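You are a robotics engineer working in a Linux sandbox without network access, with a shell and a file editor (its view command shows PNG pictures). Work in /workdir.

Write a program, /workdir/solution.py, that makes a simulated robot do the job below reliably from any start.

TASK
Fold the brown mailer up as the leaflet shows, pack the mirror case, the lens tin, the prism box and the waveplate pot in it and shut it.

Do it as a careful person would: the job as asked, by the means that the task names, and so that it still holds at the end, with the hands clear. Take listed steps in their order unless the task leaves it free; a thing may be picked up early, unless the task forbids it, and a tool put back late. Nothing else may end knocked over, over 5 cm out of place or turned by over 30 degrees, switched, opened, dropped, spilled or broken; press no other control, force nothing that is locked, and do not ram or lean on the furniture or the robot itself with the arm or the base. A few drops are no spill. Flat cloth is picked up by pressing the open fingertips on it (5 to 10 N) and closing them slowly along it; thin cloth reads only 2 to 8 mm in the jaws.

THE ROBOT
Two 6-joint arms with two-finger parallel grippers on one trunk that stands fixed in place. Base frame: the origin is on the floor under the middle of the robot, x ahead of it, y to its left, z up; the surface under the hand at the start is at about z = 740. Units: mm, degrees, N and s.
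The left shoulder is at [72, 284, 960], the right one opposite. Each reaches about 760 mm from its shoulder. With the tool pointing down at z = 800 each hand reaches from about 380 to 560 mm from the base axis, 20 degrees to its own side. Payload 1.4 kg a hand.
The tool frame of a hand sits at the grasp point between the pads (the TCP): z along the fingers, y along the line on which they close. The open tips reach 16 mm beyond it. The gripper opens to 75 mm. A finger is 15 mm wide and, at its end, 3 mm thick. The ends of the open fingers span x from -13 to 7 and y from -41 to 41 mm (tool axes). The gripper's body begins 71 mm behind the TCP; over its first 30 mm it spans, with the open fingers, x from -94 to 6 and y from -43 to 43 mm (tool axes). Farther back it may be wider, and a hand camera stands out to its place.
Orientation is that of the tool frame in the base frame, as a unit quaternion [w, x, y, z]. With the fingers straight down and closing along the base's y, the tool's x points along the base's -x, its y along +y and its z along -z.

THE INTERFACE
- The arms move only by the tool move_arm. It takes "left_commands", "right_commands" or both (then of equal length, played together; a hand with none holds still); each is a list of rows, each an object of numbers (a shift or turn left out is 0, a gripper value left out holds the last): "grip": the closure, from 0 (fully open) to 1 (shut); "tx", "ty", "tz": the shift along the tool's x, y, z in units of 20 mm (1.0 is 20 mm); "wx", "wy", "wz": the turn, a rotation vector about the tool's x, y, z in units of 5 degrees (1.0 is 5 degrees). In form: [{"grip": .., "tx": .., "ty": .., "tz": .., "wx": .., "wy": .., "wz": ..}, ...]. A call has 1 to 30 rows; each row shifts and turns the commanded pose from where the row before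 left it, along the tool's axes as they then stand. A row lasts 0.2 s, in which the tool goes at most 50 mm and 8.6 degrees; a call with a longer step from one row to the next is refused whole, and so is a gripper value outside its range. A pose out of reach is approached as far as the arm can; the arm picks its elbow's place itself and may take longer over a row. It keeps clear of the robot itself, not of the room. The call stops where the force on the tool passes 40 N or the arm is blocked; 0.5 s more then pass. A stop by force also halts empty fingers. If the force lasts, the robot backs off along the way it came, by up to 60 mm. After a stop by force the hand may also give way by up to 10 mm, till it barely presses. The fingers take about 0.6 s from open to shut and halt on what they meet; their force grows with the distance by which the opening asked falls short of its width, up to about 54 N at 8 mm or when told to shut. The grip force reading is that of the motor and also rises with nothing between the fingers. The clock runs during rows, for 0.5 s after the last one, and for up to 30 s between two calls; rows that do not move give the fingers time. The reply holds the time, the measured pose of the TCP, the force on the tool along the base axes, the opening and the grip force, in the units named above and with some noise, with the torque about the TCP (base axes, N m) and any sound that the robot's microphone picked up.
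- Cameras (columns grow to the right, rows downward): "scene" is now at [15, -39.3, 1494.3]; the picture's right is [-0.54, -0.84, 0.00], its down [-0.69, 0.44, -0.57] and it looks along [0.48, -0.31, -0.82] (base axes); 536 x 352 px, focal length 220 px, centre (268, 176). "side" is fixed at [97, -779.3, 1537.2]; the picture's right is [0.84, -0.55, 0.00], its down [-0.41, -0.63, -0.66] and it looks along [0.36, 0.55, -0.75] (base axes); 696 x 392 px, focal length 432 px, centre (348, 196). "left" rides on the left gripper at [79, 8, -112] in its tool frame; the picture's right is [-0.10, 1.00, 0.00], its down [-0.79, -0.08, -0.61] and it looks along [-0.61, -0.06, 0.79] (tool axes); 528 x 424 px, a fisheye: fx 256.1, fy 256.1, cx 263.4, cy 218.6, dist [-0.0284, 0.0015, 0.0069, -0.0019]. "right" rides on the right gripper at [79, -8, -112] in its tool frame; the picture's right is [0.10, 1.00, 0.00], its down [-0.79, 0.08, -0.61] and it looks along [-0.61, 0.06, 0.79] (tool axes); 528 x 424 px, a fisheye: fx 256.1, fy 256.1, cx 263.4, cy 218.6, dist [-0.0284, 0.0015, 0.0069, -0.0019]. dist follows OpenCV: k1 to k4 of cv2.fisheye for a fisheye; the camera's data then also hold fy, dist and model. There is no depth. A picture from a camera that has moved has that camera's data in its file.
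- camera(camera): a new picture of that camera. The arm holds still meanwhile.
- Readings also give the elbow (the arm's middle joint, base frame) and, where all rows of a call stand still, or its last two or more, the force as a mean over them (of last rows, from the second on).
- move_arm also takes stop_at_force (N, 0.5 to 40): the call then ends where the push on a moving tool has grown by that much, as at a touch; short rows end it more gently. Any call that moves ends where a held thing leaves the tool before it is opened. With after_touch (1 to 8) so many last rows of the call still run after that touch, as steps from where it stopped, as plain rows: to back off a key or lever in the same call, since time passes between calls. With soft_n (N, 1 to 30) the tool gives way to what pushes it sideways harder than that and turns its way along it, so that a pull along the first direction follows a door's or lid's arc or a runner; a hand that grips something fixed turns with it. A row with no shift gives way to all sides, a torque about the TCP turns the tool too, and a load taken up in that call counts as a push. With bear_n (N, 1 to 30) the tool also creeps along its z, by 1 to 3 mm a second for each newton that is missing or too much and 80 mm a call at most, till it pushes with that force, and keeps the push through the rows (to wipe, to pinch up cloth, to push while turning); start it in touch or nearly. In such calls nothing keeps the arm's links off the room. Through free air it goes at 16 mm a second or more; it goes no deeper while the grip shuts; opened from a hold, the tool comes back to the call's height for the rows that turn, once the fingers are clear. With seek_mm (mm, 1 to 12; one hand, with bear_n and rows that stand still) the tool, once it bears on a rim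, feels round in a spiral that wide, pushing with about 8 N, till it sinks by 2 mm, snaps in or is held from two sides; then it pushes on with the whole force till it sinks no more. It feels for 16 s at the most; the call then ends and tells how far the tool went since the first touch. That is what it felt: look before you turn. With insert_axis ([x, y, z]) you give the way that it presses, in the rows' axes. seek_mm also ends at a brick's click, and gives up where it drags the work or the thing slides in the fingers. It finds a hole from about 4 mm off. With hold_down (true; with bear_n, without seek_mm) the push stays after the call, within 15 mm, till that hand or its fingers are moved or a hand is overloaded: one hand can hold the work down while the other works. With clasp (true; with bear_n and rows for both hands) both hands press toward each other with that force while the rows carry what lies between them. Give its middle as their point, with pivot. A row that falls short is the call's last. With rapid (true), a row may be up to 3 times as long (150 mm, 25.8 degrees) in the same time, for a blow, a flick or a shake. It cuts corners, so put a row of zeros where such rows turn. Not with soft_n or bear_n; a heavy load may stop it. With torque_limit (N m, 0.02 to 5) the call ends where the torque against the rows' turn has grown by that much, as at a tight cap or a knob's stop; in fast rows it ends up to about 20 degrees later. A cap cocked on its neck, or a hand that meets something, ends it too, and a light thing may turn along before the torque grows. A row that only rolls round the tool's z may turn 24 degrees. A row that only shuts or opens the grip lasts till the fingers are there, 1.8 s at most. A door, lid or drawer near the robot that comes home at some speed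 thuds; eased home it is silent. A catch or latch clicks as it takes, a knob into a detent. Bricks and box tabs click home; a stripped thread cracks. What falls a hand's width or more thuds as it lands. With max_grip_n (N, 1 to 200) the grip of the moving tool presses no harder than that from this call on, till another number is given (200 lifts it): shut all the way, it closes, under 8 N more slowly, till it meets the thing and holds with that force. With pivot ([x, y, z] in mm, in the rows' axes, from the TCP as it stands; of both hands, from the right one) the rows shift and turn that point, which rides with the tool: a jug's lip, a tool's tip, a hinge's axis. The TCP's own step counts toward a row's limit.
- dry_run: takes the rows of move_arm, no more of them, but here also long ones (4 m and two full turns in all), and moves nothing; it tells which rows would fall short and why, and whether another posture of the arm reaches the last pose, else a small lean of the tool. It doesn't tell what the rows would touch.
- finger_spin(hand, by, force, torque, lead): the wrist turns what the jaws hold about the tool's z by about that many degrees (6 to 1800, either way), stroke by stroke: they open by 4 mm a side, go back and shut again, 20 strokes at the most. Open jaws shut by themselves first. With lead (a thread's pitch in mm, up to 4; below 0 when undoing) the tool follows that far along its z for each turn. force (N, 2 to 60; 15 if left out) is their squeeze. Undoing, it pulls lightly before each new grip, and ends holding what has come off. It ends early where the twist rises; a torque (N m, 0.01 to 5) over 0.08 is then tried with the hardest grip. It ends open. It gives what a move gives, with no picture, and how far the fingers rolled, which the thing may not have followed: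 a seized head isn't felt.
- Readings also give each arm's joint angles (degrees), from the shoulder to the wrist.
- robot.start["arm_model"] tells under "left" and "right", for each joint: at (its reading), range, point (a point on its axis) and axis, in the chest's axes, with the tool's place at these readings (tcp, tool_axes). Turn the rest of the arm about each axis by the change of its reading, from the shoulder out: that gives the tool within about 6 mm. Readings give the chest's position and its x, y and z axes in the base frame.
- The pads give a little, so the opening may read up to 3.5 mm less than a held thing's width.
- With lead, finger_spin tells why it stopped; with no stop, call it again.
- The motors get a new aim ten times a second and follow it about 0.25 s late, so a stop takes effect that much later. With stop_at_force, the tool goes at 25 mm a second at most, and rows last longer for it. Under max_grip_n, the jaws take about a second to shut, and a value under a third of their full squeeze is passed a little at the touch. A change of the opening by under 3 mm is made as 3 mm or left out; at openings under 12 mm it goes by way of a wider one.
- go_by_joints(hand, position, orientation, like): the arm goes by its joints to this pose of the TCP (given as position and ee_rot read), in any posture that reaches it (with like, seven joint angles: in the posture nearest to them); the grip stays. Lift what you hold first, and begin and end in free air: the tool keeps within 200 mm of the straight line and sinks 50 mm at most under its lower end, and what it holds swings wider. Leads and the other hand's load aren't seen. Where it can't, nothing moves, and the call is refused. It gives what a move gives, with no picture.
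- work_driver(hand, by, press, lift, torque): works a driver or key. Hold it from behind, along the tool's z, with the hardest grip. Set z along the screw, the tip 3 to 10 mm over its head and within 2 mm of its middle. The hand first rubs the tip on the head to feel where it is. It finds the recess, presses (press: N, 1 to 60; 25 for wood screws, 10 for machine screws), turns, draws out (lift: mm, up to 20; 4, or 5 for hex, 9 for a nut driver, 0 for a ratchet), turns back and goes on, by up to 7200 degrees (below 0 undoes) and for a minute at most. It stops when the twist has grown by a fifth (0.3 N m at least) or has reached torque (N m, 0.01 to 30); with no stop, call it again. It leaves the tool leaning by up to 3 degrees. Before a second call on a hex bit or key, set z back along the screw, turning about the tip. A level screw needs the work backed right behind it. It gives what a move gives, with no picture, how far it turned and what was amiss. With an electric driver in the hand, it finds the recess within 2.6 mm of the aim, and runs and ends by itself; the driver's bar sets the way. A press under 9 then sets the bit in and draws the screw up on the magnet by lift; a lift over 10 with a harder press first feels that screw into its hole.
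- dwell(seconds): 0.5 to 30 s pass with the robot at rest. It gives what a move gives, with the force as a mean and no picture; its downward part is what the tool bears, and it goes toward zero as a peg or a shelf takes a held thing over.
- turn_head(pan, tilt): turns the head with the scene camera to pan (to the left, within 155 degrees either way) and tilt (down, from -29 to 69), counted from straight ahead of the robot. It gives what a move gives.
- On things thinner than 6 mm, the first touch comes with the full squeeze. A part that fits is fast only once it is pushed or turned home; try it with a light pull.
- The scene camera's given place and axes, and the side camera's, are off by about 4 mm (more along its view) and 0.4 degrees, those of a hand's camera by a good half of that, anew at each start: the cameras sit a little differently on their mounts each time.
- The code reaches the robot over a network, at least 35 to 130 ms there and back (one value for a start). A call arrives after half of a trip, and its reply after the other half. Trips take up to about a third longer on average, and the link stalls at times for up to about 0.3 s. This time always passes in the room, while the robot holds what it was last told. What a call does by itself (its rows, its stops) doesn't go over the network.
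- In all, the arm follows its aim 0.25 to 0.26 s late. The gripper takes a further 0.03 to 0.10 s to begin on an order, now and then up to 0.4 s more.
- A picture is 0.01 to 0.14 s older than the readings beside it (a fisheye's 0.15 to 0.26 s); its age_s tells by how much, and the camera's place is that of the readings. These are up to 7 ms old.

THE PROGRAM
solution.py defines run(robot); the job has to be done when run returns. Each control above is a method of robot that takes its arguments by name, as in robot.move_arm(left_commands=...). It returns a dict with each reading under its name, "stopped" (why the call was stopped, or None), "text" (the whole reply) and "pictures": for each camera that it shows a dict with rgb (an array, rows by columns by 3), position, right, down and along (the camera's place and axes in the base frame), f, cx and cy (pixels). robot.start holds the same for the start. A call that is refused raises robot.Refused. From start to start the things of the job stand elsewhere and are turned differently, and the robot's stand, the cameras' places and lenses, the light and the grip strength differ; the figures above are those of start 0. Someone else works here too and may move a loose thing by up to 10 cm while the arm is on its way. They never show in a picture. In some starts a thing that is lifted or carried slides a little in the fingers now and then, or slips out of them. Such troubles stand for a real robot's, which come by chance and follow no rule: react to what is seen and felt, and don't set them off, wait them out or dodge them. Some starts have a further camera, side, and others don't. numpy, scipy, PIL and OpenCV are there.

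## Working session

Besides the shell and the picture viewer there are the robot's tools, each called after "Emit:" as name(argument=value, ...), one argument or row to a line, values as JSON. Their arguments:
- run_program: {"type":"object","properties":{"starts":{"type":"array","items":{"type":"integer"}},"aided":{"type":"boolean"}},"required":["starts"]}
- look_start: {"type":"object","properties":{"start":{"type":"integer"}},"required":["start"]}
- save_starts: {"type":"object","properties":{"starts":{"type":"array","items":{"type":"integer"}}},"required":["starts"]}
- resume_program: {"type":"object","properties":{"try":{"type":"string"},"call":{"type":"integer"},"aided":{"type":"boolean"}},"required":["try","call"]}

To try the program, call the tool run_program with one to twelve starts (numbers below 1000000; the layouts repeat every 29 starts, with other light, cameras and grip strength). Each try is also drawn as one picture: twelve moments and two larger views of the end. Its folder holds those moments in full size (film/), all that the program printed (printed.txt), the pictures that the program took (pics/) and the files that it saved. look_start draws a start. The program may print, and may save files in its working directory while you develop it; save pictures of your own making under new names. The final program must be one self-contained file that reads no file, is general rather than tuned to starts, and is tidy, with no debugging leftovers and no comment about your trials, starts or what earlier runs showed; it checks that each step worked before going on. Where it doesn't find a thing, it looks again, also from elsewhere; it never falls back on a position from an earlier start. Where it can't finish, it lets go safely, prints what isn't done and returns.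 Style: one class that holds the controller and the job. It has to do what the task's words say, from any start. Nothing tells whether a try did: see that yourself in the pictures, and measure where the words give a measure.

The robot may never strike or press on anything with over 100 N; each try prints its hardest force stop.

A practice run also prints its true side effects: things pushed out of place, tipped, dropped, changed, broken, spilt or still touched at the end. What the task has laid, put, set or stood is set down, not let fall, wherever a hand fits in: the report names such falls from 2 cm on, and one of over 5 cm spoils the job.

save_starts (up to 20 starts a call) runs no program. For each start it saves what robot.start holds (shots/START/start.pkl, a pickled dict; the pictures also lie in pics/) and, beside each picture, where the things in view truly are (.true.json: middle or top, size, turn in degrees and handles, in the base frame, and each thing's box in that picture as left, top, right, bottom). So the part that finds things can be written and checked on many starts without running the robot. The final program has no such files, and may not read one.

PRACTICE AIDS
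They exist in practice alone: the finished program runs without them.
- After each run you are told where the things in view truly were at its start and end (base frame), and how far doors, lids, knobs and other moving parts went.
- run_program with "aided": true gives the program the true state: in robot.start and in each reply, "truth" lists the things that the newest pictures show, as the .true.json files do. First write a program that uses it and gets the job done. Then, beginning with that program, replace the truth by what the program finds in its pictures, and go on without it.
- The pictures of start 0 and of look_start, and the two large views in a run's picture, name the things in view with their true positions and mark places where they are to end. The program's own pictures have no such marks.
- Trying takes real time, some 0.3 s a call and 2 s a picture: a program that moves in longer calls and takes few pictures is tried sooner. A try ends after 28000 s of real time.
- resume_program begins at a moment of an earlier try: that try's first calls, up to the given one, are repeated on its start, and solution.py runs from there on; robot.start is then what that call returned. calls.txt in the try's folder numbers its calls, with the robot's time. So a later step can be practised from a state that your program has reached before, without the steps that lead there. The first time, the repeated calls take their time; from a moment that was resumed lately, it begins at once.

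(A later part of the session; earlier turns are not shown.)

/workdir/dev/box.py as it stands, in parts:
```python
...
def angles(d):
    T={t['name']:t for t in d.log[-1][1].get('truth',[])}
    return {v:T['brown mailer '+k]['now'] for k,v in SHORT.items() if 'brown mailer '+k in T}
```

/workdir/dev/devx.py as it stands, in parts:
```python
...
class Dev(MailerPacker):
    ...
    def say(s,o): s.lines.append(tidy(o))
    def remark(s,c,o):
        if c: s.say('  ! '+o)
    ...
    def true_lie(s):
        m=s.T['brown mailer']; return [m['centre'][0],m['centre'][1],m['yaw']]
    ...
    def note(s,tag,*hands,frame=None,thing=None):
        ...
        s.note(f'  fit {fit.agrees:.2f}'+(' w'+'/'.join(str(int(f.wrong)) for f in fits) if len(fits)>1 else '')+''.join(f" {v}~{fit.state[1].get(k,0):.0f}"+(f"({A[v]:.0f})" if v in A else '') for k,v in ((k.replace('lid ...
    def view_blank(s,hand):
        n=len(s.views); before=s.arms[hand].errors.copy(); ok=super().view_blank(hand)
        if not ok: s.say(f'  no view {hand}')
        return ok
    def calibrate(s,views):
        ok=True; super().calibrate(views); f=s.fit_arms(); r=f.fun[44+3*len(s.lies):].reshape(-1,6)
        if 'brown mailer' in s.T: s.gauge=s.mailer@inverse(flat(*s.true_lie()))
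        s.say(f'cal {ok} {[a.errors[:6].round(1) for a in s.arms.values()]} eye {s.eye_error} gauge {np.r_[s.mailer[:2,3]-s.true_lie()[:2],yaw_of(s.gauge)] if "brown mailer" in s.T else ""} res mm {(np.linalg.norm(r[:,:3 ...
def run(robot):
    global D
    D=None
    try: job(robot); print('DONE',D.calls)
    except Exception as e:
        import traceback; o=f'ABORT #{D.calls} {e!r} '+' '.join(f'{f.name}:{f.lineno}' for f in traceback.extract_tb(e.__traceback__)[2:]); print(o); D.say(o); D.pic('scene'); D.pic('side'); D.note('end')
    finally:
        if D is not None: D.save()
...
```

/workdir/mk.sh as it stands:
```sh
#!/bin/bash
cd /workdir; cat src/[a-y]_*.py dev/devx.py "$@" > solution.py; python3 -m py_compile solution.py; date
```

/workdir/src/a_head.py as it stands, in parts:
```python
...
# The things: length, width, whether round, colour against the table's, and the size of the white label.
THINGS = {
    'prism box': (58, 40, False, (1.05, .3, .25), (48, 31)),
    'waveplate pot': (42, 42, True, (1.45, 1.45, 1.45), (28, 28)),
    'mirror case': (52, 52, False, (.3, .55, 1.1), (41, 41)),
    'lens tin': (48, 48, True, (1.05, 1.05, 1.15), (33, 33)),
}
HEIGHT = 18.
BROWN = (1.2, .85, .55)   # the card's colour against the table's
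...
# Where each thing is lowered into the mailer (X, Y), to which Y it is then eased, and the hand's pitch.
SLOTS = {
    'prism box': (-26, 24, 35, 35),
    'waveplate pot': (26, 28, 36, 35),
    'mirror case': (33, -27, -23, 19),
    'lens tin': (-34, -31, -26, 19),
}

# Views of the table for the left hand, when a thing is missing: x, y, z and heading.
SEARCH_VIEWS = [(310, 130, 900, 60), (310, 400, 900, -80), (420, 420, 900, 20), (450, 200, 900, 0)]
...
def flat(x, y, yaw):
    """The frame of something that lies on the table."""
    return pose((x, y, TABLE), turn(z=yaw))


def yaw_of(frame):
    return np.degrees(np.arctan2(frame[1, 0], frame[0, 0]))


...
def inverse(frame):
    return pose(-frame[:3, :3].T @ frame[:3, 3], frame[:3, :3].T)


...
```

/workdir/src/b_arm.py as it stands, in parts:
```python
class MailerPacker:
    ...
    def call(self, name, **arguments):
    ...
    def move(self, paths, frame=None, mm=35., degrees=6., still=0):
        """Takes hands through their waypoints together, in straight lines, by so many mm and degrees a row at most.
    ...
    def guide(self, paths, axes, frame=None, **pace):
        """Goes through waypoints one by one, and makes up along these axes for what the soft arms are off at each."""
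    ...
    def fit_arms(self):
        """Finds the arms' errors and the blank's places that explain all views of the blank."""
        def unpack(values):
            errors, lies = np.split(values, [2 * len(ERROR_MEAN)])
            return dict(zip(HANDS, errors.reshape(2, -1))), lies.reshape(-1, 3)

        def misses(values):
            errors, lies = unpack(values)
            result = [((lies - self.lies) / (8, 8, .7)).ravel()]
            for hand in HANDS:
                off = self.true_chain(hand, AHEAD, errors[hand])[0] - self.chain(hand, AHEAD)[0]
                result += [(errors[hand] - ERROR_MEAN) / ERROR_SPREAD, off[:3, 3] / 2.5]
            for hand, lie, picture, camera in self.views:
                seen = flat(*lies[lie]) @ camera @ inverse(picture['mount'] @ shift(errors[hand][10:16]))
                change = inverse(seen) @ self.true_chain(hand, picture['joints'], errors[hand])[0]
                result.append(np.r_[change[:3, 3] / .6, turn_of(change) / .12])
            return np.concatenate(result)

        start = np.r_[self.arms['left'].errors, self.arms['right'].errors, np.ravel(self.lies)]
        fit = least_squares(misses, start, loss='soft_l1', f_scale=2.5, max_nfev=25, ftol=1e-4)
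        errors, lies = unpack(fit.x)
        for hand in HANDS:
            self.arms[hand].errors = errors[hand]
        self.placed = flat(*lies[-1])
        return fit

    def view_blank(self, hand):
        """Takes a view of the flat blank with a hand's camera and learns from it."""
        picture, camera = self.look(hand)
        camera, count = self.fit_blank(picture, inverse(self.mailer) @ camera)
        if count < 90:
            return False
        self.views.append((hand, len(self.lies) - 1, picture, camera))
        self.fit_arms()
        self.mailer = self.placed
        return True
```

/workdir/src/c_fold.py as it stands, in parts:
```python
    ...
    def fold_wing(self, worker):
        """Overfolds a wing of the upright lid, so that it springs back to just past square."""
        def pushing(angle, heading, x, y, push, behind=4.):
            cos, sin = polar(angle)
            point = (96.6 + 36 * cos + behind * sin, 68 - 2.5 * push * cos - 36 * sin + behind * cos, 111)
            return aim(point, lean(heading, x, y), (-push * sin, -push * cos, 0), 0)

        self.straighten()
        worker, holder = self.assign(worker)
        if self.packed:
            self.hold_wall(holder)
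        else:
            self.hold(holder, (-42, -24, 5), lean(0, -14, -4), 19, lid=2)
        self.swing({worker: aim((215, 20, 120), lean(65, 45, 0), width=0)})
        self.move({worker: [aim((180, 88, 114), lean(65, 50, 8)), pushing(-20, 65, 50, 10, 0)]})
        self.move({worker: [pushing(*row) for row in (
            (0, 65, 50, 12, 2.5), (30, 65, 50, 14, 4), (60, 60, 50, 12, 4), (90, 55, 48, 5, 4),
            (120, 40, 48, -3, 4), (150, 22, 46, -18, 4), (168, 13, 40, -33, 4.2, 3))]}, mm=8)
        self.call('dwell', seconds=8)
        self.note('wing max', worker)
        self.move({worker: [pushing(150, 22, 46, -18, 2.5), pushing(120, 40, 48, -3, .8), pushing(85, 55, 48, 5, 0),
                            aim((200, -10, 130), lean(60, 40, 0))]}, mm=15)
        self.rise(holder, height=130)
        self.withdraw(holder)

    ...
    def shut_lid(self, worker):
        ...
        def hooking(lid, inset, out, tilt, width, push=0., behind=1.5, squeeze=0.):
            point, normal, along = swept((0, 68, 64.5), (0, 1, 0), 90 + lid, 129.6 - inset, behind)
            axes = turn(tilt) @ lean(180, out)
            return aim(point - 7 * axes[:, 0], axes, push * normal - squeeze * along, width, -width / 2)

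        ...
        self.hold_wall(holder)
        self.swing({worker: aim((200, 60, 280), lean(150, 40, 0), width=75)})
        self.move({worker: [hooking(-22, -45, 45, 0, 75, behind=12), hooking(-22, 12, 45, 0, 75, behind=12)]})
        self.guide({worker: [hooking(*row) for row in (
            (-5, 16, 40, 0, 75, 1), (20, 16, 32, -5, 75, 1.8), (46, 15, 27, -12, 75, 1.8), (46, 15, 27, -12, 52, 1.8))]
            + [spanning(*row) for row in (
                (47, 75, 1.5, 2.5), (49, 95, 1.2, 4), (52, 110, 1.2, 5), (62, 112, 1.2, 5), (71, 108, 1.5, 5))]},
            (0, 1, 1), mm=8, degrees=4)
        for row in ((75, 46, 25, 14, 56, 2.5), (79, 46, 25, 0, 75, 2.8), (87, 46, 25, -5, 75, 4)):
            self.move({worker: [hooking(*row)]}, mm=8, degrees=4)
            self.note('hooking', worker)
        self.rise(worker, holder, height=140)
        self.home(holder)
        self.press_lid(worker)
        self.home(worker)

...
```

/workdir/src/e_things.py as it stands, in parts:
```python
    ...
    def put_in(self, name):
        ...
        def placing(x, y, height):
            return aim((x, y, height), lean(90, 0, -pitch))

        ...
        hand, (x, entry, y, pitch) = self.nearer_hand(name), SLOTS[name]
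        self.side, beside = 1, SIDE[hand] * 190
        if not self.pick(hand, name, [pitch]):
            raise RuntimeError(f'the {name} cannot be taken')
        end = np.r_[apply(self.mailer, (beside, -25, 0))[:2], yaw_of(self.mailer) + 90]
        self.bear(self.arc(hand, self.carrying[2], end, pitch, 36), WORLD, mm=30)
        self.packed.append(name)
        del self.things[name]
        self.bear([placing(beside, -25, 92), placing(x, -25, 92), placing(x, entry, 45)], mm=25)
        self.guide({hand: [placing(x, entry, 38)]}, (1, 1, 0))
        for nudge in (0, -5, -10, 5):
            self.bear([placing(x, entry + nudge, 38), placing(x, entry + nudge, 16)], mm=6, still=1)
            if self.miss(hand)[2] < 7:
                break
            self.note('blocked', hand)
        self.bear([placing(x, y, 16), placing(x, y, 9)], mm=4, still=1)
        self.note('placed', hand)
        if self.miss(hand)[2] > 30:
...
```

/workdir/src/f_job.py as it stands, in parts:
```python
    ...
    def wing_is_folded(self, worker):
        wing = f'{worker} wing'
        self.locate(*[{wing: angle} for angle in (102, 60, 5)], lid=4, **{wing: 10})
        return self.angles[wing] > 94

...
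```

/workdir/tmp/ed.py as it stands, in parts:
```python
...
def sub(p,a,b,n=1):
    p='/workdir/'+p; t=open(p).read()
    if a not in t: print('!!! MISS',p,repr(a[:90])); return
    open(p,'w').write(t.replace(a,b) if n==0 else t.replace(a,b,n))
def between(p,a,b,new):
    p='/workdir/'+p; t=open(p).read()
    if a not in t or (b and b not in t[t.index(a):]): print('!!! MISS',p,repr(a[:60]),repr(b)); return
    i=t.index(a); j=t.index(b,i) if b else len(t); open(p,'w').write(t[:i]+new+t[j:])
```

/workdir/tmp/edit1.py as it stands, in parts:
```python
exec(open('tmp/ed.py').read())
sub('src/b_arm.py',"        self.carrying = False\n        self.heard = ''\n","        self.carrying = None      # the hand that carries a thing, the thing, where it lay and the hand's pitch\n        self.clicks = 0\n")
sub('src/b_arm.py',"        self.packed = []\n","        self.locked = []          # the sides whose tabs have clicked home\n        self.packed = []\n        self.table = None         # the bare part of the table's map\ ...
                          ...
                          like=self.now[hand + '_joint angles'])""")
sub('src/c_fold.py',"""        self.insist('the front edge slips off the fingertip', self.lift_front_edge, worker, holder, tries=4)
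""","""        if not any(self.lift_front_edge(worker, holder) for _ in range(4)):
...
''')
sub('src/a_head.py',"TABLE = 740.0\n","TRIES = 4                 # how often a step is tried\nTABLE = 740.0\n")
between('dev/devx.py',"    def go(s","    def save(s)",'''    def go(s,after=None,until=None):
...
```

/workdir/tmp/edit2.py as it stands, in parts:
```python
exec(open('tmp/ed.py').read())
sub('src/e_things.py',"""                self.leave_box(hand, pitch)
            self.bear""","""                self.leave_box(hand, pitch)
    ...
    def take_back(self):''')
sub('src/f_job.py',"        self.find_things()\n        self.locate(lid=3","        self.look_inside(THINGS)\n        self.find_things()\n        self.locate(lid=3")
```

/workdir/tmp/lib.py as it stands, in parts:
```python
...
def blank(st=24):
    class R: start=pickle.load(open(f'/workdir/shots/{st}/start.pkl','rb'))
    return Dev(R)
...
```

```bash
cd /workdir && cat tmp/ed.py; cat tmp/dry.py | head -80; grep -c blocked runs/07[34]*/notes.txt | grep -v ":0"; grep -h "^packed" runs/074*/notes.txt | cut -c1-110 | head -40
```

```text
import re
def sub(p,a,b,n=1):
    p='/workdir/'+p; t=open(p).read()
    if a not in t: print('!!! MISS',p,repr(a[:90])); return
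    open(p,'w').write(t.replace(a,b) if n==0 else t.replace(a,b,n))
def between(p,a,b,new):
    p='/workdir/'+p; t=open(p).read()
    if a not in t or (b and b not in t[t.index(a):]): print('!!! MISS',p,repr(a[:60]),repr(b)); return
    i=t.index(a); j=t.index(b,i) if b else len(t); open(p,'w').write(t[:i]+new+t[j:])
"""runs the folding steps offline on a perfect robot: reach, joint ranges and swing clearances. args: J4 error"""
exec(open('/workdir/tmp/lib.py').read())
import time
SRC=''.join(open(f).read() for f in sorted(glob.glob('/workdir/src/[a-y]_*.py'))).split('\n')
class Dry(Dev):
    def call(s,name,**kw):
        s.calls+=1
        for h,a in s.arms.items():
            T=s.chain(h,a.joints)[0]; x,y,z,w=Rotation.from_matrix(T[:3,:3]).as_quat()
            s.now={**s.now,h+'_position':T[:3,3],h+'_ee_rot':[w,x,y,z],h+'_joint angles':np.insert(a.joints,2,0),h+'_width':max(a.width,2),h+'_finger_force':10}
        s.clicks+=2; return {'stopped':None,'text':''}
    def tool(s,h): return s.true_chain(h,s.arms[h].joints)[0]
    def locate(s,*o,**k):
        s.angles.update(o[0] if o else {}); return True
    def note(s,*a,**k): a[0].startswith('MISHAP') and print(a[0])
    def remark(s,c,o):
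        if c or '-v' in sys.argv: print('   ',s.calls,sys._getframe(2).f_code.co_name,o)
    def command(s,h,q,f,w):
        r=super().command(h,q,f,w); fr=sys._getframe(1)
        while fr.f_code.co_name in ('<dictcomp>','<listcomp>','move','swing','guide','hold','rise'): fr=fr.f_back
        g=s.trunk_gap(h,s.solve(h,r[1],q,s.chain)[0]); k=(fr.f_code.co_name,fr.f_lineno,h,'trunk')
        if g<30: s.tight[k]=min(s.tight.get(k,(99,)),(round(g),))
        lo,hi=s.safe_range(h); asked=s.solve(h,r[1],q,s.chain)[0]; l,u=s.arms[h].limits.T
        for j in range(6):
            m=min(q[j]-lo[j],hi[j]-q[j]); k=(fr.f_code.co_name,fr.f_lineno,h,j+1)
            if m<2.5 or min(asked[j]-l[j],u[j]-asked[j])<.5: s.tight[k]=min(s.tight.get(k,(99,)),(round(m,1),round(q[j]),round(asked[j])))
        return r
    def keep(s,n): pass
    def put_in(s,n): s.packed.append(n)
    def find_things(s): pass
    def match_thing(s,*a,**k): return 1,np.zeros(3)
    def look(s,h): return None,None
for first in HANDS:
    class R: start=pickle.load(open('/workdir/shots/24/start.pkl','rb'))
    s=Dry(R); s.tight={}; s.first=first; s.mailer=flat(*SIDEWAYS[first]); e=float(sys.argv[1]) if sys.argv[1:] else 0
    for h,a in s.arms.items(): a.errors[3]=e; a.errors[16:]=-(s.true_chain(h,AHEAD)[0]-s.chain(h,AHEAD)[0])[:3,3]
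    s.home(); t=time.time()
    try: s.go(2)
    except RuntimeError as e:
        import traceback; print('ABORT',e,[f'{f.name}:{f.lineno}' for f in traceback.extract_tb(e.__traceback__)])
    print(first,'time',round(time.time()-t),s.calls)
    if first=='right':
        for k,v in s.tight.items(): print('  ',k,[float(x) for x in v],SRC[k[1]-1].strip()[:100])
packed #398 d=-1,1,0 true-est [-3.1 1 ] z752 yaw 1 tilt 0
packed #427 d=-1,1,0 true-est [-0.1 0.7] z752 yaw -101 tilt 0
packed #456 d=0,2,0 true-est [-1.3 -1.5] z752 yaw 0 tilt 0
packed #485 d=-1,0,-1 true-est [0.9 -2.8] z752 yaw 112 tilt 0
packed #366 d=-1,-1,-1 true-est [-0.5 0.7] z752 yaw -180 tilt 0
packed #395 d=-1,-1,-1 true-est [-0.4 1.5] z752 yaw -16 tilt 0
packed #424 d=-1,-1,0 RW=99 true-est [-1.2 0 ] z752 yaw -91 tilt 0
packed #453 d=-1,-2,0 true-est [-2.3 -2.4] z752 yaw -73 tilt 0
packed #340 d=-0,-1,0 true-est [-2.9 0.6] z752 yaw 0 tilt 0
packed #369 d=-0,-1,0 true-est [1.8 1.6] z752 yaw -80 tilt 0
packed #398 d=0,-1,1 RW=99 true-est [-2.1 0.6] z752 yaw 178 tilt 0
packed #427 d=-0,0,-1 true-est [-2.9 1 ] z752 yaw -101 tilt 0
packed #371 d=-0,-1,0 true-est [-1.1 2.6] z752 yaw -179 tilt 0
packed #400 d=-0,-1,0 true-est [-0.4 -0.4] z752 yaw -95 tilt 0
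packed #429 d=-0,0,0 true-est [-3.5 0.6] z752 yaw -89 tilt 0
packed #493 d=-1,0,-1 LW=100 true-est [-1.1 2.2] z752 yaw -101 tilt 0
packed #371 d=-0,0,0 true-est [0 0.3] z752 yaw 179 tilt 0
packed #400 d=-0,-0,0 true-est [-0.9 1.5] z752 yaw -109 tilt 0
packed #429 d=-0,1,0 true-est [-2.9 0.4] z752 yaw 0 tilt 0
packed #458 d=-1,1,0 true-est [-3.3 -0.3] z752 yaw -100 tilt 0
packed #379 d=0,1,0 true-est [-0.2 1.9] z752 yaw 0 tilt 0
packed #408 d=-0,1,0 true-est [1.5 2 ] z752 yaw -61 tilt 0
packed #437 d=-0,2,1 FW=90 true-est [-2.5 0.1] z752 yaw 180 tilt 0
packed #467 d=-0,1,0 true-est [-2.8 -0.6] z752 yaw -13 tilt 0
packed #383 d=-1,-0,-1 true-est [-3.7 1 ] z752 yaw 1 tilt 0
packed #412 d=-1,-0,-1 true-est [-1.6 1 ] z752 yaw 140 tilt 0
packed #441 d=-0,1,0 true-est [0.1 -0.4] z752 yaw 180 tilt 0
packed #470 d=-1,1,0 LW=101 true-est [-0.1 -0.3] z752 yaw 121 tilt 0
packed #388 d=-0,-0,1 true-est [-1.9 -0.2] z752 yaw 1 tilt 0
packed #417 d=-0,0,1 true-est [1.9 1.8] z752 yaw -57 tilt 0
packed #482 d=-0,1,1 RW=98 true-est [-1.3 -0.8] z752 yaw 0 tilt 0
packed #511 d=-1,0,1 LW=101 true-est [-5.5 -2.1] z752 yaw 12 tilt 0
packed #378 d=-0,0,0 true-est [0.4 0.2] z752 yaw -179 tilt 0
packed #407 d=-0,1,0 true-est [1.5 2.3] z752 yaw -137 tilt 0
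packed #436 d=1,2,1 RW=101 true-est [-3.6 -1.6] z752 yaw -90 tilt 0
packed #465 d=-1,1,0 true-est [-2.8 -1 ] z752 yaw -169 tilt 0
packed #424 d=-0,-1,0 true-est [-0.2 1.9] z752 yaw -1 tilt 0
packed #453 d=-0,-1,0 true-est [1.6 1.8] z752 yaw 164 tilt 0
packed #482 d=1,1,1 true-est [-0.3 -3.2] z752 yaw 179 tilt 0
packed #511 d=-1,-1,0 true-est [-2.7 -2.4] z752 yaw 127 tilt 0
```

```bash
cd /workdir && cp -r src old/src_075 && cat > tmp/e1.py <<'E'
exec(open('/workdir/tmp/ed.py').read())
between('src/a_head.py',"SLOTS = {","# Views of the table",'''SLOTS = {
    'mirror case': (29, 27, 37, 35),
    'lens tin': (-31, 29, 39, 35),
    'prism box': (-33, -23, -17, 19),
    'waveplate pot': (31, -24, -22, 19),
}

''')
between('src/a_head.py',"THINGS = {","HEIGHT = 18.",'''THINGS = {
    'mirror case': (52, 52, False, (.3, .55, 1.1), (41, 41)),
    'lens tin': (48, 48, True, (1.05, 1.05, 1.15), (33, 33)),
    'prism box': (58, 40, False, (1.05, .3, .25), (48, 31)),
    'waveplate pot': (42, 42, True, (1.45, 1.45, 1.45), (28, 28)),
}
''')
sub('src/e_things.py',"placing(beside, -25, 92), placing(x, -25, 92), placing(x, entry, 45)]","placing(beside, -25, 92), placing(x / 2, -25, 92), placing(x / 2, entry, 45)]")
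sub('src/e_things.py',"        self.guide({hand: [placing(x, entry, 38)]}, (1, 1, 0))","        self.guide({hand: [placing(x, entry, 38)]}, (1, 1, 0), mm=10)")
sub('src/c_fold.py',"self.call('dwell', seconds=8)\n        self.note('wing max'","self.call('dwell', seconds=2.5 if worker == 'left' else .7)\n        self.note('wing max'")
sub('src/f_job.py',"for angle in (102, 60, 5)]","for angle in (96, 55, 5)]")
sub('src/f_job.py',"self.angles[wing] > 94","self.angles[wing] > 88")
sub('src/c_fold.py','''        for row in ((75, 46, 25, 14, 56, 2.5), (79, 46, 25, 0, 75, 2.8), (87, 46, 25, -5, 75, 4)):
            self.move({worker: [hooking(*row)]}, mm=8, degrees=4)
            self.note('hooking', worker)
''','''        for row in ((75, 46, 25, 14, 56, 2.5), (79, 46, 25, 0, 75, 2.8), (87, 46, 25, -5, 75, 4)):
            self.move({worker: [hooking(*row)]}, mm=8, degrees=4)
            self.note('hooking', worker)
''')
sub('src/b_arm.py',"        self.placed = flat(*lies[-1])\n        return fit\n","        self.placed = flat(*lies[-1])\n")
sub('src/b_arm.py','''        if count < 90:
            return False
        self.views.append((hand, len(self.lies) - 1, picture, camera))
        self.fit_arms()
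        self.mailer = self.placed
        return True
''','''        self.remark(count < 90, f'no view {hand}')
        if count >= 90:
            self.views.append((hand, len(self.lies) - 1, picture, camera))
            self.mailer = self.fit_arms()
''')
sub('src/b_arm.py',"        self.placed = flat(*lies[-1])\n","        return flat(*lies[-1])\n")
sub('src/b_arm.py','''"""Finds the arms' errors and the blank's places that explain all views of the blank."""''','''"""Finds the arms' errors and the blank's places that explain all views of it. Gives its latest frame."""''')
sub('src/f_job.py','''        self.fit_arms()
        if not worked:
            raise RuntimeError('the hand cameras have not seen the blank lie still')
        self.mailer = self.placed
''','''        frame = self.fit_arms()
        if not worked:
            raise RuntimeError('the hand cameras have not seen the blank lie still')
        self.mailer = frame
''')
between('dev/devx.py',"    def view_blank(s,hand):","def run(robot):",'''    def calibrate(s,views):
        super().calibrate(views)
        if 'brown mailer' in s.T: s.gauge=s.mailer@inverse(flat(*s.true_lie()))
        s.say(f'cal {[a.errors[:6].round(1) for a in s.arms.values()]} eye {s.eye_error} gauge {np.r_[s.mailer[:2,3]-s.true_lie()[:2],yaw_of(s.gauge)] if "brown mailer" in s.T else ""}')
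''')
E
python3 tmp/e1.py; grep -n "placed" src/*.py; ./mk.sh dev/full.py; python3 tmp/dry.py 2>&1 | tail -30
```

```text
src/e_things.py:268:        self.note('placed', hand)
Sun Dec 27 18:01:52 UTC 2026
    172 hold swing left risk 1.0 ends [101.   4.]
left time 5 238
    172 hold swing left risk 0.9 ends [105.   4.]
right time 5 238
   ('shut_lid', 1118, 'left', 4) [0.0, 81.0, 81.0] self.swing({worker: aim((200, 60, 280), lean(150, 40, 0), width=75)})
```

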